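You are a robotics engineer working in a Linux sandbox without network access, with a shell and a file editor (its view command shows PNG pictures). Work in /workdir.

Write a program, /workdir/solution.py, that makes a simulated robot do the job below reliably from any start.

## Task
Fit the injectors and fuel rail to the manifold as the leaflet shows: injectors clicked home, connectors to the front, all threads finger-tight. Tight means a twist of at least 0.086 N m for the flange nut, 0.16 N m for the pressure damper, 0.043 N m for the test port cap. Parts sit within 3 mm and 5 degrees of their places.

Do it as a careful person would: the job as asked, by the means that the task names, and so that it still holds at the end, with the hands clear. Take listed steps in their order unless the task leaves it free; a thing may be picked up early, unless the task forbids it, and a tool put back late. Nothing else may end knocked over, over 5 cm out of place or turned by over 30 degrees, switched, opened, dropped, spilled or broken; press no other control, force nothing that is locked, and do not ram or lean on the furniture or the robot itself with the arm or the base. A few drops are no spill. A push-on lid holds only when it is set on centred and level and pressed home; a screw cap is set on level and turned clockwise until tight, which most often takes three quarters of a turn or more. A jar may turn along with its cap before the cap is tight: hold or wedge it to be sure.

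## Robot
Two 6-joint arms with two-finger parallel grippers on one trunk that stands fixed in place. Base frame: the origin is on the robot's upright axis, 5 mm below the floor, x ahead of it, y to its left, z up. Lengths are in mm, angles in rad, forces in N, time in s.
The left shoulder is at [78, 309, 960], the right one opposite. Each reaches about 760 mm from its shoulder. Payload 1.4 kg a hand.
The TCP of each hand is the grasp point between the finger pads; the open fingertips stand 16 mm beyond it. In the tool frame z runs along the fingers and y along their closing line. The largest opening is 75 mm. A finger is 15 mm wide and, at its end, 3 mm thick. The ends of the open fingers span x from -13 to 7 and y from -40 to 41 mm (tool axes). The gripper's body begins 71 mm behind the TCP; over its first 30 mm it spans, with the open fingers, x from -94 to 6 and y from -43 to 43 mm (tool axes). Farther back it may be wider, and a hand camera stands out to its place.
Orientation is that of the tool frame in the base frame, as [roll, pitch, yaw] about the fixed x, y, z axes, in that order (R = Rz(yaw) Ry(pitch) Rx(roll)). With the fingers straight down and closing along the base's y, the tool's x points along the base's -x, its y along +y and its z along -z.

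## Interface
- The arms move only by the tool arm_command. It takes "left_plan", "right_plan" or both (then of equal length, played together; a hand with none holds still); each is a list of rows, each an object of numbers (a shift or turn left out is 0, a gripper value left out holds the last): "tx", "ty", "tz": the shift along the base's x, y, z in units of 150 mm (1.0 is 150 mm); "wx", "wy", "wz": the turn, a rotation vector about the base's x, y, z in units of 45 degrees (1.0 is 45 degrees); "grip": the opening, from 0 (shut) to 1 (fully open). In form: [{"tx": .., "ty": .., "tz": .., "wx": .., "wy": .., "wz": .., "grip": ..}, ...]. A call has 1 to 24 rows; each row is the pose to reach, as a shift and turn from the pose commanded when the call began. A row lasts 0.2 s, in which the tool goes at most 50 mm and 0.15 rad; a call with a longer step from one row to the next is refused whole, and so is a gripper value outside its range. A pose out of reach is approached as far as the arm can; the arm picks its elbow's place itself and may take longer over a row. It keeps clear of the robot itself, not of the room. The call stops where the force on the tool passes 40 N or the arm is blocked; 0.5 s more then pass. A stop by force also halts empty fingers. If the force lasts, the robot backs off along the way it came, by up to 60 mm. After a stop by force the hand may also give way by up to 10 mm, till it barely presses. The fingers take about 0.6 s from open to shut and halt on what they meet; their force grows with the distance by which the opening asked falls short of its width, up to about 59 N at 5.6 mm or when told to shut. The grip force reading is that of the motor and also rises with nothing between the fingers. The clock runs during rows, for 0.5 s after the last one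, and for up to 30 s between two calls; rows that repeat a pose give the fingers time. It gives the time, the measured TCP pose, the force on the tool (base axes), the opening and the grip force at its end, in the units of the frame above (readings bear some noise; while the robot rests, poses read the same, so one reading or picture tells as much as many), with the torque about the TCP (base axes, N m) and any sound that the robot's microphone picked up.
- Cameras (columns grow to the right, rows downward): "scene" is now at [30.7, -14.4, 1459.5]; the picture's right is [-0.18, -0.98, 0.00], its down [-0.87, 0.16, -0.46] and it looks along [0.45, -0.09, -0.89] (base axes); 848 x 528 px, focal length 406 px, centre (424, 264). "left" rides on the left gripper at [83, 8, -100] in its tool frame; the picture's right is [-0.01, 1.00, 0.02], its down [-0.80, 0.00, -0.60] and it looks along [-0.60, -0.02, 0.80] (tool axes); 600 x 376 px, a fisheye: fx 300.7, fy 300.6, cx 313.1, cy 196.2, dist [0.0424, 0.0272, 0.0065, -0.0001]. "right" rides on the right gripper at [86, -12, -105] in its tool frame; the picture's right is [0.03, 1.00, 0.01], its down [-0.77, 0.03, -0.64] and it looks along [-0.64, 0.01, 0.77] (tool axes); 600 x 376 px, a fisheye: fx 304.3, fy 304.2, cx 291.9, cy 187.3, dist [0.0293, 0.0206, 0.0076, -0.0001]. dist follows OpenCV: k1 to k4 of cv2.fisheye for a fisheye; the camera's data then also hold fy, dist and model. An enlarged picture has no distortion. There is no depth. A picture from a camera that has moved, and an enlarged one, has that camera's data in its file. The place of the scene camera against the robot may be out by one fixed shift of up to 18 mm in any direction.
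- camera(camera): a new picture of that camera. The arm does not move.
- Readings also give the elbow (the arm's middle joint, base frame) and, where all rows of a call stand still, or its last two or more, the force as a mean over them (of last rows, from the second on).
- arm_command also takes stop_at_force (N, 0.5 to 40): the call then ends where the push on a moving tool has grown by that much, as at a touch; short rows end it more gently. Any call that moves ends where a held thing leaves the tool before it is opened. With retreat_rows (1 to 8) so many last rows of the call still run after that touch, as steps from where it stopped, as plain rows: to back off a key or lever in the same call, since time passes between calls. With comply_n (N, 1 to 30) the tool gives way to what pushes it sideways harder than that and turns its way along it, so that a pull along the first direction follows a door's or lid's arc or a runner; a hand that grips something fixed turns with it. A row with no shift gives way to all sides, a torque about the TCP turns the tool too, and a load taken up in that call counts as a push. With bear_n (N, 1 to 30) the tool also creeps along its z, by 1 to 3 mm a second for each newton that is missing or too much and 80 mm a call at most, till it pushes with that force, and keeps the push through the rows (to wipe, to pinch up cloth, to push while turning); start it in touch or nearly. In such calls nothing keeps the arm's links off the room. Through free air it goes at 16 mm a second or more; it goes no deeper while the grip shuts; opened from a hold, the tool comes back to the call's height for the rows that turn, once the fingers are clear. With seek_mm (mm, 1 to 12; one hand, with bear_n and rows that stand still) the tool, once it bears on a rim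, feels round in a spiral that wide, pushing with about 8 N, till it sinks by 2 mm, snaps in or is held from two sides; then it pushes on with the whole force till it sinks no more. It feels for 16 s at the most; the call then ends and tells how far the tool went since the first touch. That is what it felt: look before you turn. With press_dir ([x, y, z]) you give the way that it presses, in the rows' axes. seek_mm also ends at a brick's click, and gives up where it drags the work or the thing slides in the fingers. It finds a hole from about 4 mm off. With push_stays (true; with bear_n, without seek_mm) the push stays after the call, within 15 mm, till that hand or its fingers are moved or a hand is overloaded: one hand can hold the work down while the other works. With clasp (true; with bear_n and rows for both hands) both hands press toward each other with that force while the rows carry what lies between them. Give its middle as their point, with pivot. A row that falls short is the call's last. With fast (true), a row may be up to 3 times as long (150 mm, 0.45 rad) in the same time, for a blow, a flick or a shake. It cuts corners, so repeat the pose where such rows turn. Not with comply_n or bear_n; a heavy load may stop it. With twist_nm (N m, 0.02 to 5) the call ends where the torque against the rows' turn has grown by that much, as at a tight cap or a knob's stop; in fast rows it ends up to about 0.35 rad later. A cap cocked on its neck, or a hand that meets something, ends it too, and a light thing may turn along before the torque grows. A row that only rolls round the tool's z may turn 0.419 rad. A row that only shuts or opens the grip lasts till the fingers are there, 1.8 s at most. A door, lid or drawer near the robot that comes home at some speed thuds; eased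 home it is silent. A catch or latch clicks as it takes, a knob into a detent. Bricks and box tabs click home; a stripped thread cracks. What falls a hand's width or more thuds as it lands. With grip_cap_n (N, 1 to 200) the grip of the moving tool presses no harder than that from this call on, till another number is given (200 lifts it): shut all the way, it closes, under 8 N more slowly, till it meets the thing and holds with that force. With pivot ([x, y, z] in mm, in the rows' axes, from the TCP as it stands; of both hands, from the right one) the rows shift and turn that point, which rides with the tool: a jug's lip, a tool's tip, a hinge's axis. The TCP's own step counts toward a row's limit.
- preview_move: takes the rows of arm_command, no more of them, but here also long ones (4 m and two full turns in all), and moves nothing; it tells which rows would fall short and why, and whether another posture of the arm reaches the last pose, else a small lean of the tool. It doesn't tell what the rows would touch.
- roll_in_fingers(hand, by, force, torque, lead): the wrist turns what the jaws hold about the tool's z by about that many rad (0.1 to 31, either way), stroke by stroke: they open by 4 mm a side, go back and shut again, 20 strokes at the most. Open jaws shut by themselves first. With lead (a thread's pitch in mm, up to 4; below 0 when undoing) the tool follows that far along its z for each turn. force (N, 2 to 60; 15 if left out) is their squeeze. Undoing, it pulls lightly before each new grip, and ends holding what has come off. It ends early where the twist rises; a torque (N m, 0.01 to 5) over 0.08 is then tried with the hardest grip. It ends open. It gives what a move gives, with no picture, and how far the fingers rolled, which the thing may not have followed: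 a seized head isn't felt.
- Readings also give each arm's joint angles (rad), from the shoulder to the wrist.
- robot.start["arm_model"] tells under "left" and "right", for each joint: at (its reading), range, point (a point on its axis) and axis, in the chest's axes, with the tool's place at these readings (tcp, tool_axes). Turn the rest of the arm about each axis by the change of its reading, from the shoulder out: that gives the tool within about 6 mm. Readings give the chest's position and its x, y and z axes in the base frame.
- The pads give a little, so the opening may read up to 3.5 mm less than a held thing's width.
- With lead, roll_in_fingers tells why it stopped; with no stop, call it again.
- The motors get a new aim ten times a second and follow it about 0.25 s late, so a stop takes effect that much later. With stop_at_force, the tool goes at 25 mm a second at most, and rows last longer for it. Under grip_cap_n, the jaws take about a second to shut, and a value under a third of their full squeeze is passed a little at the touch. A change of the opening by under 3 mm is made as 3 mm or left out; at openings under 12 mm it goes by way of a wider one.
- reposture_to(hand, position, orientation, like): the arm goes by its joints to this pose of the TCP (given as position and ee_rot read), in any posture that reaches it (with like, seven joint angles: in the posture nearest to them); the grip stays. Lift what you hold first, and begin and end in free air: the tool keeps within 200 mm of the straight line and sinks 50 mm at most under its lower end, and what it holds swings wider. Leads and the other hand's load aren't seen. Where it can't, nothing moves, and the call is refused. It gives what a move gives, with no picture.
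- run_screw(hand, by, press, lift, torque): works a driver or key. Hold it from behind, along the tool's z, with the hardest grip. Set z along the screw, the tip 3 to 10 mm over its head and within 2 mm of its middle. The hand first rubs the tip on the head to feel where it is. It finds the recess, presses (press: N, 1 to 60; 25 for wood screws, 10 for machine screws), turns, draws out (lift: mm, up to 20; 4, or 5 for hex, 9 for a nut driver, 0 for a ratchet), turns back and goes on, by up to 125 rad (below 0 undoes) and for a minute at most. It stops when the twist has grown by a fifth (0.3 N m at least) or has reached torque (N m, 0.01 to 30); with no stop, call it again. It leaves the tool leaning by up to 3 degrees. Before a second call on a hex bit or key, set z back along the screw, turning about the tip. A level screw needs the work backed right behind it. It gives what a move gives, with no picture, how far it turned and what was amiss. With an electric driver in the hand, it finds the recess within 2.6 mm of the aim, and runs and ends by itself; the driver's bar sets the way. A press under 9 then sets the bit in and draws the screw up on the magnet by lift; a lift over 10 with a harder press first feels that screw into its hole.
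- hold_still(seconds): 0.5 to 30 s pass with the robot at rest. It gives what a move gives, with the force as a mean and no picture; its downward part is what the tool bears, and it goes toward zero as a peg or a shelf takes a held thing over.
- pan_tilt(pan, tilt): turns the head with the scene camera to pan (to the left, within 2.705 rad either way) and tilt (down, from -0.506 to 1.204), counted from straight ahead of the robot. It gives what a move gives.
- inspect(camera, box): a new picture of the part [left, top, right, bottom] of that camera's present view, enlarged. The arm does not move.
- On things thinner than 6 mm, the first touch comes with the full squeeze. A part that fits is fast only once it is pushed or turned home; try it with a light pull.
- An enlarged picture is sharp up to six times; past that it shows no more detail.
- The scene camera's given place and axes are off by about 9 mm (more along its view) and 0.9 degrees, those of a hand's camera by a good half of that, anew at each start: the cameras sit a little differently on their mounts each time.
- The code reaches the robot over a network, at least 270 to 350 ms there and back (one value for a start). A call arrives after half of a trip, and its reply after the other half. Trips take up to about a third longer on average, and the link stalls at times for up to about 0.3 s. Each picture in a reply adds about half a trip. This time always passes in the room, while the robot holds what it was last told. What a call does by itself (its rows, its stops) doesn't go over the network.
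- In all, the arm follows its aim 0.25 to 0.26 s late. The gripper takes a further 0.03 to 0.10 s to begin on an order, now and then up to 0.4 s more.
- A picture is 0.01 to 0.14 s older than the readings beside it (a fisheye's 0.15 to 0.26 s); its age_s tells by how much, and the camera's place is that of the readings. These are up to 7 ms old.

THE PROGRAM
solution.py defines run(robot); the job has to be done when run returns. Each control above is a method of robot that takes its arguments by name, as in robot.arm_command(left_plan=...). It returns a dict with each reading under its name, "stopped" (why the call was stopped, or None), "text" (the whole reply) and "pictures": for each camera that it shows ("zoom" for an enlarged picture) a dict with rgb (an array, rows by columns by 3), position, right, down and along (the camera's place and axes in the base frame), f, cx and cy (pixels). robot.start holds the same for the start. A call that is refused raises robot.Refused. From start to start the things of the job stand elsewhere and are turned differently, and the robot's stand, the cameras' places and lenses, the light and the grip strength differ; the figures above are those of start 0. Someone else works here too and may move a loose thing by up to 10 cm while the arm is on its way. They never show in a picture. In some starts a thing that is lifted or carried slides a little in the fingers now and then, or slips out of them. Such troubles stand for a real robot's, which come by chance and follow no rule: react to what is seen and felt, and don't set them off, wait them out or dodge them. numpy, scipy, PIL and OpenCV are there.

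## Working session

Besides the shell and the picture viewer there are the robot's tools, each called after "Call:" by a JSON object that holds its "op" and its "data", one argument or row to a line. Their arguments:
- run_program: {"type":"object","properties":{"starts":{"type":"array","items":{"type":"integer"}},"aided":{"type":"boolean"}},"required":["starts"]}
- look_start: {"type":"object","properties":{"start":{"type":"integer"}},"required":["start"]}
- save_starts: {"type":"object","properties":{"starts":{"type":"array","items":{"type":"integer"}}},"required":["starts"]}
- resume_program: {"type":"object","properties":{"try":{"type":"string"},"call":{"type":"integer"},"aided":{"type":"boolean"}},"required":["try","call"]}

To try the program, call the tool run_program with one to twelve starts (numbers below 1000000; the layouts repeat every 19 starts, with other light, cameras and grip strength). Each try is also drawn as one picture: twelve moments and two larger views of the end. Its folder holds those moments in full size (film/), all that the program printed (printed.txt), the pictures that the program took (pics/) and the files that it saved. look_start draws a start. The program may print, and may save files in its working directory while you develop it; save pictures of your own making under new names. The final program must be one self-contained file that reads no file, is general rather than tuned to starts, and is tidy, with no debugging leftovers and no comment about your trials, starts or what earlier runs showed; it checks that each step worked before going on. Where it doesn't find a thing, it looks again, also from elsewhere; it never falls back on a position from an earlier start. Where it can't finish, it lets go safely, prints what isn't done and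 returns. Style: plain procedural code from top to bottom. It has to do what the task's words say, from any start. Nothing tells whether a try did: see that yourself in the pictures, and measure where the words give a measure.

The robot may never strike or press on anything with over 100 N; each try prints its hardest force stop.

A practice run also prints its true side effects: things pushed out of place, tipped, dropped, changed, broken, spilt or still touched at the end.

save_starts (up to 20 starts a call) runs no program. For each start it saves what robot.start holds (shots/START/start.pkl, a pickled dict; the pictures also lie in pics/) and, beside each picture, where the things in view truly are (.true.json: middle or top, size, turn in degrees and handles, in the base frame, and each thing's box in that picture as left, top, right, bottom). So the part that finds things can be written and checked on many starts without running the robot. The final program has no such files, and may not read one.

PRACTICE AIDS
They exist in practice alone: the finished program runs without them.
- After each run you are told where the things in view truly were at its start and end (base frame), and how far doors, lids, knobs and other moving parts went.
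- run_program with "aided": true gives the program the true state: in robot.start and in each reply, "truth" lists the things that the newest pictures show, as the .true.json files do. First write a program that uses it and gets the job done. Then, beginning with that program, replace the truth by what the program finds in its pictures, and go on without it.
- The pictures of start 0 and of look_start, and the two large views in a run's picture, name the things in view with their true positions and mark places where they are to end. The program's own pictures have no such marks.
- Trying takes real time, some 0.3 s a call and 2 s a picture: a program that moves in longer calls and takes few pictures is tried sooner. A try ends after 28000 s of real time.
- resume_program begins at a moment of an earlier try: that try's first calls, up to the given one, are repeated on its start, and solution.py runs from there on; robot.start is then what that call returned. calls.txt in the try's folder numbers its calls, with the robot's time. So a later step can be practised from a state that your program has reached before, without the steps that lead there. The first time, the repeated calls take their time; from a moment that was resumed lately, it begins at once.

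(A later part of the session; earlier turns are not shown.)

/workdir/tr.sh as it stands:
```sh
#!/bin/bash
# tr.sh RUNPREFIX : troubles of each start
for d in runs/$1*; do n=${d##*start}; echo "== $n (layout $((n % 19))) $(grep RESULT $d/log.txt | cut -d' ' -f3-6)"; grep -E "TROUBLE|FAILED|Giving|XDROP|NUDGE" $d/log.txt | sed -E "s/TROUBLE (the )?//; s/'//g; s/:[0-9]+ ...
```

Call:
{"op": "run_program", "data": {
  "starts": [202,206,210,113,114,122,154,182,90,120,133,75],
  "aided": true
}}

```text
start 202: the program ran to its end; ended at 2282 s after 1243 calls; force stops 0; side effects: none; picture: runs/063_start202/film.png
truly, at the start (base frame, mm): injector seal middle [483.0, 380.0, 741.0], turned 178.0 degrees; injector seal middle [415.0, 367.0, 741.0], turned -6.0 degrees; injector seal middle [650.0, 465.0, 741.0], turned 132.0 degrees; injector seal middle [402.0, -267.0, 741.0], turned -73.0 degrees; fuel rail middle [429.0, 67.0, 763.0], turned -88.0 degrees; rail spacer middle [449.0, -183.0, 747.0], turned -21.0 degrees; rail spacer middle [557.0, -279.0, 747.0], turned 9.0 degrees; orange injector middle [453.0, 315.0, 777.0], turned -158.0 degrees; orange injector middle [500.0, 317.0, 777.0], turned -170.0 degrees; orange injector middle [544.0, 318.0, 777.0], turned -152.0 degrees; orange injector middle [592.0, 321.0, 777.0], turned -166.0 degrees; flange nut middle [503.0, 482.0, 740.0], turned -72.0 degrees; flange nut middle [510.0, -300.0, 740.0], turned 160.0 degrees; pressure damper middle [650.0, -54.0, 754.0], turned -97.0 degrees
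truly, at the end (base frame, mm): injector seal middle [514.0, 108.0, 789.0], turned -17.0 degrees; injector seal middle [517.0, 20.0, 789.0], turned -92.0 degrees; injector seal middle [510.0, 196.0, 789.0], turned 100.0 degrees; injector seal middle [520.0, -68.0, 789.0], turned -105.0 degrees; fuel rail middle [534.0, 80.0, 858.0], turned -88.0 degrees; rail spacer middle [550.0, 153.0, 851.0], turned 10.0 degrees; orange injector middle [502.0, 196.0, 812.0], turned -86.0 degrees; orange injector middle [505.0, 108.0, 812.0], turned -88.0 degrees; orange injector middle [512.0, -68.0, 812.0], turned -87.0 degrees; orange injector middle [509.0, 20.0, 812.0], turned -88.0 degrees; flange nut middle [550.0, 154.0, 875.0], turned -40.0 degrees; flange nut middle [557.0, -22.0, 875.0], turned -49.0 degrees; pressure damper middle [520.0, -72.0, 892.0], turned -79.0 degrees; test port cap middle [510.0, 194.0, 881.0], turned 85.0 degrees
[1243] RESULT home 15 real 2834 cpu 339 robot 2281.8 troubles 4

start 206: the program ran to its end; ended at 2122 s after 1068 calls; force stops 0; side effects: none; picture: runs/063_start206/film.png
truly, at the start (base frame, mm): injector seal middle [415.0, 316.0, 753.0], turned -52.0 degrees; injector seal middle [656.0, 145.0, 753.0], turned 106.0 degrees; injector seal middle [628.0, 310.0, 753.0], turned 20.0 degrees; injector seal middle [389.0, -374.0, 753.0], turned 1.0 degrees; fuel rail middle [399.0, 13.0, 776.0], turned -90.0 degrees; rail spacer middle [613.0, -396.0, 760.0], turned -62.0 degrees; rail spacer middle [329.0, 9.0, 760.0], turned 176.0 degrees; orange injector middle [431.0, 261.0, 789.0], turned -160.0 degrees; orange injector middle [479.0, 262.0, 789.0], turned -172.0 degrees; orange injector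 middle [522.0, 261.0, 789.0], turned -154.0 degrees; orange injector middle [570.0, 262.0, 789.0], turned -168.0 degrees; flange nut middle [326.0, -323.0, 752.0], turned 59.0 degrees; flange nut middle [615.0, 180.0, 752.0], turned -11.0 degrees; pressure damper middle [429.0, -289.0, 766.0], turned 28.0 degrees; test port cap middle [542.0, -258.0, 755.0], turned -27.0 degrees
truly, at the end (base frame, mm): injector seal middle [485.0, 140.0, 801.0], turned -93.0 degrees; injector seal middle [486.0, -36.0, 801.0], turned 83.0 degrees; injector seal middle [485.0, 52.0, 801.0], turned -10.0 degrees; injector seal middle [486.0, -124.0, 801.0], turned 1.0 degrees; fuel rail middle [504.0, 24.0, 871.0], turned -90.0 degrees; orange injector middle [476.0, 140.0, 824.0], turned -89.0 degrees; orange injector middle [477.0, -36.0, 824.0], turned -89.0 degrees; orange injector middle [477.0, 52.0, 824.0], turned -90.0 degrees; orange injector middle [478.0, -124.0, 824.0], turned -90.0 degrees; flange nut middle [524.0, -79.0, 887.0], turned 174.0 degrees; flange nut middle [523.0, 97.0, 887.0], turned 79.0 degrees; pressure damper middle [486.0, -128.0, 904.0], turned 100.0 degrees; test port cap middle [484.0, 138.0, 893.0], turned 93.0 degrees
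[1068] RESULT home 15 real 2316 cpu 245 robot 2121.3 troubles 4

start 210: the program ran to its end; ended at 1921 s after 952 calls; force stops 0; side effects: none; picture: runs/063_start210/film.png
truly, at the start (base frame, mm): injector seal middle [436.0, -148.0, 745.0], turned -172.0 degrees; injector seal middle [651.0, -125.0, 745.0], turned -173.0 degrees; injector seal middle [264.0, -486.0, 745.0], turned -64.0 degrees; injector seal middle [689.0, -3.0, 745.0], turned 76.0 degrees; fuel rail middle [386.0, -313.0, 767.0], turned -134.0 degrees; rail spacer middle [182.0, -569.0, 751.0], turned 85.0 degrees; rail spacer middle [340.0, -275.0, 751.0], turned -21.0 degrees; orange injector middle [582.0, -159.0, 781.0], turned 156.0 degrees; orange injector middle [617.0, -192.0, 781.0], turned 144.0 degrees; orange injector middle [647.0, -222.0, 781.0], turned 162.0 degrees; orange injector middle [682.0, -255.0, 781.0], turned 148.0 degrees; flange nut middle [509.0, -121.0, 744.0], turned -77.0 degrees; pressure damper middle [331.0, -582.0, 757.0], turned -37.0 degrees; test port cap middle [449.0, -540.0, 747.0], turned -110.0 degrees
truly, at the end (base frame, mm): injector seal middle [413.0, -409.0, 793.0], turned -52.0 degrees; injector seal middle [475.0, -345.0, 793.0], turned 167.0 degrees; injector seal middle [352.0, -471.0, 793.0], turned -125.0 degrees; injector seal middle [536.0, -282.0, 793.0], turned 71.0 degrees; fuel rail middle [468.0, -379.0, 862.0], turned -134.0 degrees; rail spacer middle [532.0, -340.0, 855.0], turned -121.0 degrees; orange injector middle [530.0, -276.0, 816.0], turned -133.0 degrees; orange injector middle [407.0, -403.0, 816.0], turned -132.0 degrees; orange injector middle [469.0, -340.0, 816.0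], turned -132.0 degrees; orange injector middle [346.0, -466.0, 816.0], turned -132.0 degrees; flange nut middle [533.0, -340.0, 879.0], turned -31.0 degrees; flange nut middle [410.0, -466.0, 879.0], turned -161.0 degrees; pressure damper middle [349.0, -474.0, 895.0], turned 66.0 degrees; test port cap middle [534.0, -284.0, 885.0], turned 39.0 degrees
[952] RESULT home 15 real 2080 cpu 197 robot 1920.3 troubles 0

start 113: the program ran to its end; ended at 2165 s after 1205 calls; force stops 1, the hardest at 40 N; side effects: none; picture: runs/063_start113/film.png
truly, at the start (base frame, mm): injector seal middle [390.0, -327.0, 736.0], turned 155.0 degrees; injector seal middle [389.0, 183.0, 736.0], turned -23.0 degrees; injector seal middle [716.0, -499.0, 736.0], turned 113.0 degrees; injector seal middle [498.0, 179.0, 736.0], turned 81.0 degrees; fuel rail middle [441.0, -137.0, 759.0], turned -89.0 degrees; rail spacer middle [379.0, -185.0, 743.0], turned -95.0 degrees; rail spacer middle [430.0, -444.0, 743.0], turned -68.0 degrees; orange injector middle [426.0, 104.0, 742.0], turned -179.0 degrees; orange injector middle [518.0, 112.0, 772.0], turned -171.0 degrees; orange injector middle [562.0, 112.0, 772.0], turned -153.0 degrees; orange injector middle [610.0, 114.0, 772.0], turned -167.0 degrees; flange nut middle [484.0, 243.0, 736.0], turned 23.0 degrees; flange nut middle [697.0, 261.0, 736.0], turned -33.0 degrees; pressure damper middle [681.0, -170.0, 749.0], turned -99.0 degrees; test port cap middle [478.0, -400.0, 738.0], turned -95.0 degrees
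truly, at the end (base frame, mm): injector seal middle [529.0, -185.0, 784.0], turned -134.0 degrees; injector seal middle [526.0, -9.0, 784.0], turned -2.0 degrees; injector seal middle [530.0, -273.0, 784.0], turned 143.0 degrees; injector seal middle [527.0, -96.0, 784.0], turned 63.0 degrees; fuel rail middle [547.0, -125.0, 854.0], turned -89.0 degrees; rail spacer middle [564.0, -52.0, 847.0], turned -135.0 degrees; rail spacer middle [568.0, -229.0, 847.0], turned -38.0 degrees; orange injector middle [522.0, -273.0, 807.0], turned -88.0 degrees; orange injector middle [519.0, -97.0, 807.0], turned -87.0 degrees; orange injector middle [517.0, -9.0, 807.0], turned -89.0 degrees; orange injector middle [520.0, -185.0, 807.0], turned -88.0 degrees; flange nut middle [564.0, -52.0, 870.0], turned 66.0 degrees; flange nut middle [567.0, -228.0, 870.0], turned -73.0 degrees; pressure damper middle [529.0, -277.0, 887.0], turned -40.0 degrees; test port cap middle [525.0, -11.0, 876.0], turned -55.0 degrees
[1205] RESULT home 15 real 2452 cpu 251 robot 2164.8 troubles 3

start 114: the program ran to its end; ended at 2096 s after 1140 calls; force stops 0; side effects: none; picture: runs/063_start114/film.png
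truly, at the start (base frame, mm): injector seal middle [549.0, -347.0, 751.0], turned -7.0 degrees; injector seal middle [390.0, -427.0, 751.0], turned 133.0 degrees; injector seal middle [348.0, 160.0, 751.0], turned -17.0 degrees; injector seal middle [418.0, 372.0, 751.0], turned -152.0 degrees; fuel rail middle [432.0, -40.0, 774.0], turned -86.0 degrees; rail spacer middle [597.0, -385.0, 758.0], turned 137.0 degrees; orange injector middle [449.0, 209.0, 787.0], turned -156.0 degrees; orange injector middle [497.0, 212.0, 787.0], turned -168.0 degrees; orange injector middle [540.0, 214.0, 787.0], turned -150.0 degrees; orange injector middle [588.0, 218.0, 787.0], turned -164.0 degrees; flange nut middle [486.0, 303.0, 751.0], turned -73.0 degrees; flange nut middle [560.0, -289.0, 751.0], turned 144.0 degrees; pressure damper middle [678.0, -424.0, 764.0], turned -84.0 degrees; test port cap middle [569.0, 342.0, 753.0], turned 171.0 degrees
truly, at the end (base frame, mm): injector seal middle [522.0, -84.0, 799.0], turned 33.0 degrees; injector seal middle [527.0, -172.0, 799.0], turned 132.0 degrees; injector seal middle [516.0, 4.0, 799.0], turned -45.0 degrees; injector seal middle [510.0, 92.0, 799.0], turned -141.0 degrees; fuel rail middle [537.0, -23.0, 869.0], turned -86.0 degrees; rail spacer middle [562.0, -126.0, 862.0], turned 167.0 degrees; orange injector middle [507.0, 3.0, 822.0], turned -87.0 degrees; orange injector middle [513.0, -84.0, 822.0], turned -86.0 degrees; orange injector middle [502.0, 91.0, 822.0], turned -86.0 degrees; orange injector middle [519.0, -172.0, 822.0], turned -87.0 degrees; flange nut middle [551.0, 50.0, 885.0], turned 10.0 degrees; flange nut middle [562.0, -125.0, 885.0], turned -119.0 degrees; pressure damper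 middle [527.0, -176.0, 902.0], turned -25.0 degrees; test port cap middle [510.0, 90.0, 891.0], turned -159.0 degrees
[1140] RESULT home 15 real 2500 cpu 244 robot 2095.6 troubles 1

start 122: the program ran to its end; ended at 2305 s after 1152 calls; force stops 0; side effects: none; picture: runs/063_start122/film.png
truly, at the start (base frame, mm): injector seal middle [405.0, -382.0, 747.0], turned -121.0 degrees; injector seal middle [433.0, 222.0, 747.0], turned 111.0 degrees; injector seal middle [348.0, 357.0, 747.0], turned 163.0 degrees; injector seal middle [382.0, 296.0, 747.0], turned -119.0 degrees; fuel rail middle [405.0, -87.0, 769.0], turned -87.0 degrees; rail spacer middle [781.0, -357.0, 753.0], turned 79.0 degrees; rail spacer middle [462.0, -362.0, 753.0], turned -106.0 degrees; orange injector middle [389.0, 143.0, 751.0], turned 7.0 degrees; orange injector middle [472.0, 165.0, 783.0], turned -169.0 degrees; orange injector middle [515.0, 167.0, 783.0], turned -151.0 degrees; orange injector middle [563.0, 170.0, 783.0], turned -165.0 degrees; flange nut middle [348.0, 170.0, 746.0], turned -129.0 degrees; flange nut middle [664.0, -119.0, 746.0], turned -1.0 degrees; pressure damper middle [694.0, -275.0, 760.0], turned -163.0 degrees
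truly, at the end (base frame, mm): injector seal middle [499.0, -219.0, 795.0], turned -91.0 degrees; injector seal middle [494.0, -132.0, 795.0], turned 50.0 degrees; injector seal middle [484.0, 44.0, 795.0], turned 103.0 degrees; injector seal middle [489.0, -44.0, 795.0], turned 159.0 degrees; fuel rail middle [510.0, -71.0, 864.0], turned -87.0 degrees; rail spacer middle [535.0, -174.0, 857.0], turned 91.0 degrees; orange injector middle [491.0, -220.0, 818.0], turned -86.0 degrees; orange injector middle [481.0, -44.0, 818.0], turned -87.0 degrees; orange injector middle [475.0, 43.0, 818.0], turned -85.0 degrees; orange injector middle [486.0, -132.0, 818.0], turned -87.0 degrees; flange nut middle [524.0, 2.0, 881.0], turned -112.0 degrees; flange nut middle [535.0, -173.0, 881.0], turned 45.0 degrees; pressure damper middle [499.0, -224.0, 898.0], turned -88.0 degrees; test port cap middle [484.0, 42.0, 887.0], turned 133.0 degrees
[1152] RESULT home 15 real 2599 cpu 278 robot 2303.9 troubles 1

start 154: the program ran to its end; ended at 2016 s after 1021 calls; force stops 0; side effects: none; picture: runs/063_start154/film.png
truly, at the start (base frame, mm): injector seal middle [505.0, 194.0, 738.0], turned 0.0 degrees; injector seal middle [323.0, -443.0, 738.0], turned -85.0 degrees; injector seal middle [317.0, -249.0, 738.0], turned -5.0 degrees; injector seal middle [697.0, 116.0, 738.0], turned -57.0 degrees; fuel rail middle [397.0, -132.0, 760.0], turned -97.0 degrees; rail spacer middle [362.0, -502.0, 744.0], turned 119.0 degrees; rail spacer middle [492.0, -368.0, 744.0], turned 19.0 degrees; orange injector middle [406.0, 129.0, 741.0], turned -132.0 degrees; orange injector middle [507.0, 104.0, 774.0], turned -179.0 degrees; orange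 injector middle [550.0, 99.0, 774.0], turned -161.0 degrees; orange injector middle [598.0, 94.0, 774.0], turned -175.0 degrees; flange nut middle [543.0, 240.0, 737.0], turned 86.0 degrees; flange nut middle [494.0, -515.0, 737.0], turned 12.0 degrees; pressure damper middle [367.0, -366.0, 751.0], turned -75.0 degrees; test port cap middle [456.0, 207.0, 740.0], turned 55.0 degrees
truly, at the end (base frame, mm): injector seal middle [498.0, -17.0, 786.0], turned -19.0 degrees; injector seal middle [467.0, -279.0, 786.0], turned -165.0 degrees; injector seal middle [478.0, -191.0, 786.0], turned 25.0 degrees; injector seal middle [488.0, -104.0, 786.0], turned -85.0 degrees; fuel rail middle [504.0, -135.0, 855.0], turned -97.0 degrees; rail spacer middle [510.0, -240.0, 848.0], turned 159.0 degrees; orange injector middle [459.0, -278.0, 809.0], turned -97.0 degrees; orange injector middle [490.0, -16.0, 809.0], turned -97.0 degrees; orange injector middle [480.0, -103.0, 809.0], turned -97.0 degrees; orange injector middle [469.0, -190.0, 809.0], turned -96.0 degrees; flange nut middle [531.0, -65.0, 872.0], turned 117.0 degrees; flange nut middle [510.0, -240.0, 872.0], turned 124.0 degrees; pressure damper middle [466.0, -283.0, 889.0], turned 33.0 degrees; test port cap middle [498.0, -19.0, 878.0], turned 95.0 degrees
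[1021] RESULT home 15 real 2544 cpu 348 robot 2015.6 troubles 2

start 182: the program ran to its end; ended at 1770 s after 883 calls; force stops 0; side effects: none; picture: runs/063_start182/film.png
truly, at the start (base frame, mm): injector seal middle [554.0, -57.0, 750.0], turned -62.0 degrees; injector seal middle [436.0, 606.0, 750.0], turned -124.0 degrees; injector seal middle [382.0, 523.0, 750.0], turned -86.0 degrees; injector seal middle [527.0, 250.0, 750.0], turned 75.0 degrees; fuel rail middle [288.0, 184.0, 772.0], turned -95.0 degrees; rail spacer middle [532.0, 203.0, 756.0], turned -87.0 degrees; rail spacer middle [527.0, 33.0, 756.0], turned -177.0 degrees; orange injector middle [345.0, 427.0, 786.0], turned -165.0 degrees; orange injector middle [392.0, 423.0, 786.0], turned -177.0 degrees; orange injector middle [436.0, 418.0, 786.0], turned -159.0 degrees; orange injector middle [483.0, 414.0, 786.0], turned -173.0 degrees; flange nut middle [254.0, 493.0, 749.0], turned 25.0 degrees; flange nut middle [304.0, -196.0, 749.0], turned -41.0 degrees; pressure damper middle [532.0, -17.0, 762.0], turned 75.0 degrees; test port cap middle [262.0, -94.0, 752.0], turned 137.0 degrees; carb cleaner can middle [727.0, -415.0, 852.0], turned -114.0 degrees
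truly, at the end (base frame, mm): injector seal middle [361.0, 39.0, 798.0], turned -122.0 degrees; injector seal middle [386.0, 302.0, 798.0], turned -164.0 degrees; injector seal middle [378.0, 214.0, 798.0], turned 124.0 degrees; injector seal middle [370.0, 127.0, 798.0], turned 114.0 degrees; fuel rail middle [394.0, 184.0, 867.0], turned -96.0 degrees; rail spacer middle [420.0, 255.0, 860.0], turned -87.0 degrees; orange injector middle [378.0, 302.0, 821.0], turned -94.0 degrees; orange injector middle [361.0, 127.0, 821.0], turned -95.0 degrees; orange injector middle [369.0, 215.0, 821.0], turned -94.0 degrees; orange injector middle [353.0, 40.0, 821.0], turned -95.0 degrees; flange nut middle [420.0, 254.0, 884.0], turned 123.0 degrees; flange nut middle [403.0, 79.0, 884.0], turned 61.0 degrees; pressure damper middle [360.0, 35.0, 901.0], turned 116.0 degrees; test port cap middle [386.0, 300.0, 890.0], turned -53.0 degrees
[883] RESULT home 15 real 1967 cpu 200 robot 1769.0 troubles 1

start 90: the program ran to its end; ended at 1973 s after 982 calls; force stops 0; side effects: none; picture: runs/063_start90/film.png
truly, at the start (base frame, mm): injector seal middle [320.0, -305.0, 739.0], turned 44.0 degrees; injector seal middle [455.0, -442.0, 739.0], turned -2.0 degrees; injector seal middle [373.0, 361.0, 739.0], turned 126.0 degrees; injector seal middle [491.0, 215.0, 739.0], turned -168.0 degrees; fuel rail middle [386.0, -108.0, 762.0], turned -89.0 degrees; rail spacer middle [600.0, -359.0, 746.0], turned 16.0 degrees; rail spacer middle [417.0, -504.0, 746.0], turned 65.0 degrees; orange injector middle [386.0, 113.0, 745.0], turned -67.0 degrees; orange injector middle [462.0, 141.0, 775.0], turned -171.0 degrees; orange injector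 middle [505.0, 141.0, 775.0], turned -153.0 degrees; orange injector middle [553.0, 143.0, 775.0], turned -167.0 degrees; flange nut middle [438.0, -342.0, 739.0], turned -38.0 degrees; flange nut middle [463.0, 370.0, 739.0], turned 4.0 degrees; pressure damper middle [549.0, -325.0, 752.0], turned 167.0 degrees; test port cap middle [376.0, 195.0, 742.0], turned 71.0 degrees
truly, at the end (base frame, mm): injector seal middle [474.0, -156.0, 788.0], turned 173.0 degrees; injector seal middle [475.0, -244.0, 787.0], turned 28.0 degrees; injector seal middle [469.0, 20.0, 788.0], turned 138.0 degrees; injector seal middle [472.0, -68.0, 788.0], turned 161.0 degrees; fuel rail middle [491.0, -96.0, 857.0], turned -89.0 degrees; rail spacer middle [512.0, -200.0, 850.0], turned 106.0 degrees; orange injector middle [467.0, -244.0, 811.0], turned -90.0 degrees; orange injector middle [463.0, -68.0, 811.0], turned -89.0 degrees; orange injector middle [461.0, 20.0, 811.0], turned -91.0 degrees; orange injector middle [465.0, -156.0, 811.0], turned -89.0 degrees; flange nut middle [512.0, -199.0, 874.0], turned 46.0 degrees; flange nut middle [508.0, -23.0, 874.0], turned 58.0 degrees; pressure damper middle [475.0, -248.0, 890.0], turned -89.0 degrees; test port cap middle [469.0, 18.0, 880.0], turned 51.0 degrees
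[982] RESULT home 15 real 2403 cpu 275 robot 1972.7 troubles 0

start 120: the program ran to its end; ended at 1821 s after 986 calls; force stops 0; side effects: none; picture: runs/063_start120/film.png
truly, at the start (base frame, mm): injector seal middle [301.0, -426.0, 744.0], turned -5.0 degrees; injector seal middle [328.0, -563.0, 744.0], turned -116.0 degrees; injector seal middle [376.0, -508.0, 744.0], turned -22.0 degrees; injector seal middle [439.0, 296.0, 744.0], turned 175.0 degrees; fuel rail middle [378.0, -165.0, 766.0], turned -94.0 degrees; rail spacer middle [504.0, -391.0, 750.0], turned 67.0 degrees; rail spacer middle [638.0, 38.0, 750.0], turned -120.0 degrees; orange injector middle [426.0, 80.0, 780.0], turned -164.0 degrees; orange injector middle [474.0, 77.0, 780.0], turned -176.0 degrees; orange injector middle [517.0, 74.0, 780.0], turned -158.0 degrees; orange injector middle [565.0, 72.0, 780.0], turned -172.0 degrees; flange nut middle [308.0, -181.0, 743.0], turned 100.0 degrees; flange nut middle [700.0, -540.0, 743.0], turned -102.0 degrees; pressure damper middle [600.0, -272.0, 756.0], turned -59.0 degrees; test port cap middle [642.0, -258.0, 746.0], turned 147.0 degrees
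truly, at the end (base frame, mm): injector seal middle [466.0, -132.0, 792.0], turned 176.0 degrees; injector seal middle [456.0, -307.0, 792.0], turned -62.0 degrees; injector seal middle [461.0, -220.0, 792.0], turned 28.0 degrees; injector seal middle [472.0, -44.0, 792.0], turned 114.0 degrees; fuel rail middle [484.0, -162.0, 861.0], turned -94.0 degrees; rail spacer middle [496.0, -266.0, 854.0], turned 47.0 degrees; rail spacer middle [508.0, -91.0, 854.0], turned -140.0 degrees; orange injector middle [463.0, -44.0, 815.0], turned -93.0 degrees; orange injector middle [453.0, -219.0, 815.0], turned -92.0 degrees; orange injector middle [458.0, -131.0, 815.0], turned -94.0 degrees; orange injector middle [447.0, -307.0, 815.0], turned -91.0 degrees; flange nut middle [507.0, -90.0, 878.0], turned -117.0 degrees; flange nut middle [496.0, -266.0, 878.0], turned -17.0 degrees; pressure damper middle [455.0, -312.0, 895.0], turned 8.0 degrees; test port cap middle [472.0, -46.0, 884.0], turned -142.0 degrees
[986] RESULT home 15 real 1953 cpu 185 robot 1820.0 troubles 0

start 133: the program ran to its end; ended at 2171 s after 1164 calls; force stops 0; side effects: none; picture: runs/063_start133/film.png
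truly, at the start (base frame, mm): injector seal middle [549.0, -347.0, 751.0], turned -7.0 degrees; injector seal middle [390.0, -427.0, 751.0], turned 133.0 degrees; injector seal middle [348.0, 160.0, 751.0], turned -17.0 degrees; injector seal middle [418.0, 372.0, 751.0], turned -152.0 degrees; fuel rail middle [432.0, -40.0, 774.0], turned -86.0 degrees; rail spacer middle [597.0, -385.0, 758.0], turned 137.0 degrees; orange injector middle [449.0, 209.0, 787.0], turned -156.0 degrees; orange injector middle [497.0, 212.0, 787.0], turned -168.0 degrees; orange injector middle [540.0, 214.0, 787.0], turned -150.0 degrees; orange injector middle [588.0, 218.0, 787.0], turned -164.0 degrees; flange nut middle [486.0, 303.0, 751.0], turned -73.0 degrees; flange nut middle [560.0, -289.0, 751.0], turned 144.0 degrees; pressure damper middle [678.0, -424.0, 764.0], turned -84.0 degrees; test port cap middle [569.0, 342.0, 753.0], turned 171.0 degrees
truly, at the end (base frame, mm): injector seal middle [521.0, -84.0, 799.0], turned 66.0 degrees; injector seal middle [527.0, -172.0, 799.0], turned 129.0 degrees; injector seal middle [516.0, 4.0, 799.0], turned -46.0 degrees; injector seal middle [510.0, 91.0, 799.0], turned -133.0 degrees; fuel rail middle [537.0, -24.0, 869.0], turned -86.0 degrees; rail spacer middle [562.0, -126.0, 862.0], turned 167.0 degrees; orange injector middle [507.0, 3.0, 822.0], turned -87.0 degrees; orange injector middle [513.0, -84.0, 822.0], turned -86.0 degrees; orange injector middle [502.0, 91.0, 822.0], turned -86.0 degrees; orange injector middle [519.0, -172.0, 822.0], turned -86.0 degrees; flange nut middle [551.0, 50.0, 885.0], turned 10.0 degrees; flange nut middle [562.0, -125.0, 885.0], turned -120.0 degrees; pressure damper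 middle [527.0, -176.0, 902.0], turned 1.0 degrees; test port cap middle [510.0, 89.0, 891.0], turned -158.0 degrees
[1164] RESULT home 15 real 2459 cpu 259 robot 2170.2 troubles 2

start 75: the program ran to its end; ended at 2378 s after 1180 calls; force stops 0; side effects: none; picture: runs/063_start75/film.png
truly, at the start (base frame, mm): injector seal middle [390.0, -327.0, 736.0], turned 155.0 degrees; injector seal middle [389.0, 183.0, 736.0], turned -23.0 degrees; injector seal middle [716.0, -499.0, 736.0], turned 113.0 degrees; injector seal middle [498.0, 179.0, 736.0], turned 81.0 degrees; fuel rail middle [441.0, -137.0, 759.0], turned -89.0 degrees; rail spacer middle [379.0, -185.0, 743.0], turned -95.0 degrees; rail spacer middle [430.0, -444.0, 743.0], turned -68.0 degrees; orange injector middle [426.0, 104.0, 742.0], turned -179.0 degrees; orange injector middle [518.0, 112.0, 772.0], turned -171.0 degrees; orange injector middle [562.0, 112.0, 772.0], turned -153.0 degrees; orange injector middle [610.0, 114.0, 772.0], turned -167.0 degrees; flange nut middle [484.0, 243.0, 736.0], turned 23.0 degrees; flange nut middle [697.0, 261.0, 736.0], turned -33.0 degrees; pressure damper middle [681.0, -170.0, 749.0], turned -99.0 degrees; test port cap middle [478.0, -400.0, 738.0], turned -95.0 degrees
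truly, at the end (base frame, mm): injector seal middle [528.0, -185.0, 784.0], turned -144.0 degrees; injector seal middle [525.0, -9.0, 784.0], turned -2.0 degrees; injector seal middle [530.0, -273.0, 784.0], turned 144.0 degrees; injector seal middle [527.0, -97.0, 784.0], turned 60.0 degrees; fuel rail middle [547.0, -125.0, 854.0], turned -89.0 degrees; rail spacer middle [564.0, -52.0, 847.0], turned -135.0 degrees; rail spacer middle [567.0, -229.0, 847.0], turned -38.0 degrees; orange injector middle [520.0, -185.0, 807.0], turned -87.0 degrees; orange injector middle [517.0, -9.0, 807.0], turned -89.0 degrees; orange injector middle [519.0, -97.0, 807.0], turned -89.0 degrees; orange injector middle [522.0, -273.0, 807.0], turned -89.0 degrees; flange nut middle [564.0, -52.0, 870.0], turned 67.0 degrees; flange nut middle [567.0, -228.0, 870.0], turned -72.0 degrees; pressure damper middle [530.0, -277.0, 887.0], turned -50.0 degrees; test port cap middle [525.0, -11.0, 876.0], turned -50.0 degrees
[1180] RESULT home 15 real 3087 cpu 494 robot 2377.3 troubles 4
```

```bash
cd /workdir && ./tr.sh 063 && python dev/u2.py 063
```

```text
== 113 (layout 18) home 15 real 2452
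[209] hand was stopped short of the seal [bring, take_hold]
2 [301] injector is not between the fingers
== 114 (layout 0) home 15 real 2500
[213] PLAN injector [ 42.41 245.47 5. ] -> [122.67 37.06 10.65] left cost 6.65 width 27 tilts 52 52 az -15 -40 NUDGE rea
[1054] hand was stopped short of the damper [bring, take_hold]
== 120 (layout 6) home 15 real 1953
== 122 (layout 8) home 15 real 2599
[177] seal does not sit right [fit_part]
== 133 (layout 0) home 15 real 2459
[177] arm was stopped on its way [bring, set_down, travel, swing_to]
[177] seal is not between the fingers
[271] PLAN injector [ 42.17 245.29 4.99] -> [123.87 34.88 10.64] left cost 6.65 width 27 tilts 52 52 az -15 -40 NUDGE re
== 154 (layout 2) home 15 real 2544
[480] rail is not between the fingers
[481] arm was stopped on its way [look_for, search_changes, overview, park, swing_to]
== 182 (layout 11) home 15 real 1967
[817] damper is not between the fingers
== 202 (layout 12) home 15 real 2834
[141] seal does not sit right [fit_part]
[168] seal is no longer where it was
[259] hand was stopped short of the cap [bring, take_hold]
[259] PLAN injector [ -3.6 245.6 5.05] -> [147.78 8.11 6.53] left cost 6.25 width 27 tilts 44 44 az -6 -0 NUDGE real 750
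[263] PLAN injector [ 42.73 245.62 5.03] -> [147.78 8.11 6.53] left cost 6.26 width 27 tilts 44 44 az -4 -0 NUDGE real 8
[347] cap cannot be pushed on [bring, nudge, next_push]
[365] PLAN injector [ 0.52 132.05 42.31] -> [129.53 -93.87 21.27] right cost 7.43 width 27 tilts 52 52 az 29 50 NUDGE re
== 206 (layout 16) home 15 real 2316
[170] seal does not sit right [fit_part]
[408] injector does not sit right [fit_part]
[679] arm was stopped on its way [bring, set_down, travel, swing_to]
[679] nut is not between the fingers
== 210 (layout 1) home 15 real 2080
== 75 (layout 18) home 15 real 3087
[226] seal does not sit right [fit_part]
[391] arm was stopped on its way [bring, set_down, travel, swing_to]
[391] injector is not between the fingers
[1008] cap is not between the fingers
== 90 (layout 14) home 15 real 2403
nut 24 failed 0 off ok [0.8 2.7 3.1]
cap 13 failed 1 off ok [1.  2.8 2.9]
damper 13 failed 1 off ok [1.1 2.4 2.4]
063_start113 [1040] cap 130 r t44 az90 hov [ 0.5 0.3 -5. ] bear [-1.7 2.3 5.1] F [ 0. -2. 6.] str [ 1. -1. 2.] up 1.9
063_start114 [827] nut -88 r t40 az80 hov [-0.5 0.3 -2.2] bear [-0.7 2.9 5.5] F [-5. -0. 4.] str [ 1. -2. 6.] up 1.7
063_start122 [697] nut 88 r t44 az90 hov [-0.3 -0.4 -4.6] bear [-1.5 2.6 5.5] F [-1. -3. 6.] str [ 1. -1. 5.] up 2.2
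063_start122 [990] cap 130 r t48 az-260 hov [-0.6 -0.1 -8. ] bear [-2.2 1.9 2. ] F [ 0. -1. 5.] str [ 0. -1. 1.] up 1.7
063_start182 [813] damper -136 l t24 az30 hov [-0.9 -0. -2.9] bear [0.4 0.8 2.8] F [-0. 0. 6.] str [ 0. -0. 3.] up 3.1
063_start75 [680] nut 88 r t52 az90 hov [ 0.4 -0.3 -2.2] bear [-1. 2.6 5.3] F [ 2. -1. 5.] str [ 1. -1. 4.] up 2.0
063_start75 [1003] cap 130 r t44 az90 hov [ 0.3 0. -5.1] bear [-0.8 0.4 5.5] F [-1. -1. 4.] str [ 0. -2. 1.] up 2.6
```

```bash
cd /workdir && ls && wc -l src/* && cat fin.sh mk.sh
```

```text
__pycache__
data
dev
fin.sh
lg.sh
mk.sh
pics
runs
shots
solution.py
src
src_ctx10
src_ctx11
src_ctx3
src_ctx4
src_ctx5
src_ctx6
src_ctx7
src_ctx8
src_ctx9
start0
tr.sh
   103 src/10_head.py
   139 src/20_shapes.py
   220 src/30_fit.py
   214 src/40_arm.py
   217 src/50_move.py
   163 src/60_see.py
   300 src/65_find.py
   262 src/70_plan.py
   322 src/80_handle.py
   167 src/85_fit.py
    39 src/90_run.py
  2146 total
#!/bin/bash
# final build: src without the DEBUG lines
cd /workdir && cat src/[1-9]*.py | grep -v "^ *DEBUG(" > solution.py && python -m py_compile solution.py && wc -l solution.py && ! grep -n DEBUG solution.py
#!/bin/bash
# development build: src + debugging helpers + the given python statements
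cd /workdir && (cat src/[1-9]*.py dev/dbg.py dev/dbg_run.py; for a in "$@"; do if [ -f "$a" ]; then cat "$a"; else echo "$a"; fi; done) > solution.py && python -m py_compile solution.py && wc -l solution.py
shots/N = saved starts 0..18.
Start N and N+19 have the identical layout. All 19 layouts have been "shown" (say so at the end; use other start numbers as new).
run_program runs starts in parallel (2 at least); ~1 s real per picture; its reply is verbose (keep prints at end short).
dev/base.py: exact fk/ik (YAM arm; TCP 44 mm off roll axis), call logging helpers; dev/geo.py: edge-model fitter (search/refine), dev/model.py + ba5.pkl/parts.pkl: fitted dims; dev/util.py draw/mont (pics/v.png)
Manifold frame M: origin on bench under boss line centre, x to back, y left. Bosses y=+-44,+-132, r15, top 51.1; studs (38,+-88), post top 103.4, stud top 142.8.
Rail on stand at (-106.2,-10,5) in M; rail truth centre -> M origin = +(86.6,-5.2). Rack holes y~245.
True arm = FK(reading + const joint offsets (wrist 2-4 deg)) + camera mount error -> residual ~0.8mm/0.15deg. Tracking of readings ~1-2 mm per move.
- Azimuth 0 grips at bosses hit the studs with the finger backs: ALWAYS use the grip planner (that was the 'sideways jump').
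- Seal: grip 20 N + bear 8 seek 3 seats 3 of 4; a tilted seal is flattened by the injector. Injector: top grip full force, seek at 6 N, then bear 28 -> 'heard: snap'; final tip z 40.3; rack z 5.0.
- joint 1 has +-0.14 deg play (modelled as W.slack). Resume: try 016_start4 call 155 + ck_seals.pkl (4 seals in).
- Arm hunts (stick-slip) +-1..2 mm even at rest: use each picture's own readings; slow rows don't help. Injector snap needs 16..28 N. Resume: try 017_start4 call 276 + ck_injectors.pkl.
0:020_start0:65 1:021_start1:47 2:021_start2:61 3:021_start3:63 4:021_start4:59 5:021_start5:64 6:021_start6:63 7:021_start7:63 8:021_start8:60 9:021_start9:62 10:022_start10:63 11:022_start11:63 12:022_start12:59 13:022_start13:63 14:022_start14:63 15:022_start15:64 16:022_start16:60 17:022_start17:60 18:022_start18:62 
```

```bash
cd /workdir && cat src/85_fit.py src/90_run.py
```

```text
# ---------------------------------------------------------------- the steps of the job

def bring(parts, goal, straight=True):
    """Takes the handiest of some parts to a goal, or only out into the open, and gives the carry that did it."""
    for _ in range(8):
        carry = plan_next(parts, goal, straight)
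        parts = [carry.nudged or carry.part]
        carry.part.shunned.append(carry.part.T @ carry.grip)
        if not look_again(carry):
            carry.part.shunned.pop()
            continue
        take_hold(carry)
        if carry.nudged:
            nudge(carry)
            continue
        set_down(carry.hand, carry.place, carry.final and carry.part.kind in THREADS)
        carry.part.shunned = []
        if not carry.final:
            let_go(carry.hand, carry.place)
        if carry.final or not straight:
            return carry
    raise Trouble(f'the {parts[0].kind} did not get to its place')


def click_home(hand):
    press(hand, 32)
    if not W.held[hand].clicked:
        raise Trouble('the injector did not click')


def look_for(part, goal):
    """Looks for a missing part: at its goal if it got lost near it, where the bench has changed, then all about."""
    if part.fallen and part.lost_at is not None:
        hand = norm(part.lost_at[:2] - goal[:2, 3]) < 60 and face(body_points(part.kind, goal))
        for height in np.arange(0, HOVER[part.kind] - 4, 4) if hand else []:
            part.T = raised(goal, height)
            if locate(hand, part, (1, 1, 2), 4, least=0.42) and part.T[2, 3] > goal[2, 3] - 3:
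                return
        part.T = None
        search_changes(part)
    if part.T is None:
        survey(MIDDLE if part.lost_at is None else part.lost_at, part.fallen)
        part.fallen = True


def fit_part(kind, goal):
    """Fits a part of a kind, and gives it."""
    for part in missing(kind):
        if part.T is None:
            look_for(part, goal)
    parts = [part for part in W.parts if part.kind == kind and part.T is not None and not part.home]
    if not parts:
        raise Trouble(f'no {kind} is to be found')
    carry = bring(parts, goal)
    part = carry.part
    if kind == 'injector':
        click_home(carry.hand)
    let_go(carry.hand, goal)
    if kind not in THREADS and not sits_at(kind, part.T, goal, 3, 5 if kind == 'seal' else 3.5):
        raise Trouble(f'the {kind} does not sit right')
    return part


def fetch_early(part, goal):
    """Brings a part out into the open if it would be hard to take once the assembly has grown."""
    if part.T is None:
        look_for(part, goal)
    if part.T is not None:
        assembly = [SimpleNamespace(kind=kind, T=T) for kind, T in JOB[:[kind for kind, _ in JOB].index(part.kind)]]
        alone, now, later = (grip_costs(part.kind, part.T, things).min() for things in (None, obstacles([part]), obstacles([part], assembly)))
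        if later > min(now, alone + 2) + 0.8:
            bring([part], goal, False)


def tighten(part, seat):
    """Runs a started part down its thread, stroke by stroke, till it no longer follows the fingers."""
    kind, (pitch, limit) = part.kind, THREADS[part.kind]
    costs = stroke_costs(kind, seat, obstacles([part]))
    long, side, hold, tilt, azimuth = np.unravel_index(costs.argmin(), costs.shape)
    hand, grip, width, span = list(SIDE)[side], grips(kind)[hold, tilt, azimuth], HOLDS[kind][hold][2], (120 + 60 * long) * DEG

    def pose(angle):
        return frame((*seat[:2, 3], max(seat[2, 3], part.T[2, 3])), rz(-angle)) @ grip

    def reached():
        return span / 2 - wrap(heading(tool(hand)[:3, 1]) - heading(pose(span / 2)[:3, 1]))

    travel(hand, raised(pose(0), 20), width)
    stops = 0
    for count in range(40):
        if count % 3 == 0 or stops:
            take_bearings(hand, seat[:3, 3])
            part.T = frame((*seat[:2, 3], part.T[2, 3]), rz(heading(part.T[:3, 0])))
            if not (locate(hand, part, (0.15, 0.15, 2), 0.2) or locate(hand, part, (1.5, 1.5, 1), 1.5)):
                raise Trouble(f'the {kind} is not to be seen on its thread')
            DEBUG('check', part)
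        begin = wrap(AZIMUTHS[azimuth] - heading(part.T[:3, 0]) - 22 * DEG, 60 * DEG) + 22 * DEG if kind == 'nut' else 0
        glide(hand, pose(begin), 1.2)
        set_jaws(hand, 0, FORCES[kind])
        if opening(hand) < GRIPPED[kind][0]:
            raise Trouble(f'the fingers missed the {kind}')
        begin = reached()
        stopped = not stroke(hand, pose(begin), seat, begin - span, (begin - span) * pitch / (2 * np.pi), twist_nm=limit)
        turned = reached() - begin
        DEBUG('tell', hand, f'stroke {count} from {begin / DEG:.0f} turned {turned / DEG:.0f}')
        part.T = twist(np.r_[0, 0, -turned * pitch / (2 * np.pi), 0, 0, -turned], seat[:3, 3]) @ part.T
        if stopped and part.T[2, 3] > seat[2, 3] + 2:
            stopped, limit = False, 1.15 * limit
        stops = (stops + 1 if turned < 35 * DEG else 1) if stopped else 0
        if stops >= 2:  # the wrist eases back after a stop on twist, so the last turn is made without one
            stroke(hand, tool(hand), seat, -25 * DEG, step=0.07)
            DEBUG('tell', hand, 'finish')
        set_jaws(hand, width)
        if stops >= 2:
            glide(hand, raised(tool(hand), 25), 5)
            return
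        stroke(hand, pose(reached()), seat, reached())
    raise Trouble(f'the {kind} does not get tight')


def free_hands():
    """After a trouble, puts down what the hands hold."""
    for hand in SIDE:
        try:
            if W.held[hand]:
                check_grip(hand)
                put_aside(hand)
        except Trouble as trouble:
            print('Trouble:', trouble)
            DEBUG('trouble', trouble)
        if W.held[hand]:
            lay_down(hand)
        if W.reading[hand + '_grip_force'] > 3:
            set_jaws(hand, opening(hand) + 10)


def insist(step, *arguments):
    """Does a step, anew after each trouble."""
    for _ in range(6):
        try:
            free_hands()
            return step(*arguments)
        except Trouble as trouble:
            print('Trouble:', trouble)
            DEBUG('trouble', trouble)
    raise Trouble('a step went wrong too often')


def get_ready(robot):
    """Finds the bench, learns the arms' errors and looks for the parts."""
    W.robot, W.reading, W.lenses = robot, robot.start, dict(robot.start['pictures'])
    W.head = stated_pose(W.lenses['scene'])
    W.mounts = {hand: inv(read_pose(hand)) @ stated_pose(W.lenses[hand]) for hand in SIDE}
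    W.x, W.P = np.r_[450, 0, 743, np.zeros(7), ARM_MEAN, ARM_MEAN], np.diag(STATE_SPREAD ** 2)
    W.parts = [SimpleNamespace(kind=kind, T=None, lost_at=None, fallen=False, home=False, clicked=False, shunned=[]) for kind, _ in JOB]
    W.held, W.slack = dict.fromkeys(SIDE), dict.fromkeys(SIDE, 0)
    W.leaflet, W.before, W.after, W.random = frame((240, 0, 0)), None, None, np.random.default_rng(0)
    for hand in SIDE:
        park(hand)
    find_manifold()
    W.leaflet = find_leaflet({**W.lenses['scene'], 'T': eye('scene')})
    W.hands = [hand for hand in SIDE if calibrate(hand)]
    if not W.hands:
        raise Trouble('neither hand gets a view of the manifold')
    survey(MIDDLE)


def undertake(step, *arguments):
    """Insists on a step in which a part may get lost, with a picture of how things were before it."""
    if W.before is None or not missing():
        W.before, W.after = insist(overview), None
    return insist(step, *arguments)


def clear_away():
    """Leaves both hands empty and folded away."""
    for hand in SIDE:
        try:
            insist(park, hand)
        except Trouble:
            print(f'The {hand} arm could not be folded away.')


def to_do():
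    """The steps of the job whose parts are not home."""
    return [(kind, goal) for kind, goal in JOB if not any(part.home and part.kind == kind and norm((part.T - goal)[:2, 3]) < 20 for part in W.parts)]


def run(robot):
    try:
        get_ready(robot)
        while to_do():
            kind, goal = to_do()[0]
            if len(to_do()) == len(JOB) - len(BOSSES):
                for part in W.parts:
                    if part.kind not in ('seal', 'injector', 'rail'):
                        undertake(fetch_early, part, dict(JOB)[part.kind])
            part = undertake(fit_part, kind, goal)
            if kind in THREADS:
                insist(tighten, part, goal)
            part.home = True
            DEBUG('done', len(JOB) - len(to_do()))
    except Trouble as trouble:
        print('Giving up:', trouble)
    clear_away()
    print('Not fitted: ' + ', '.join(kind for kind, _ in to_do()) if to_do() else 'All parts are fitted.')
```

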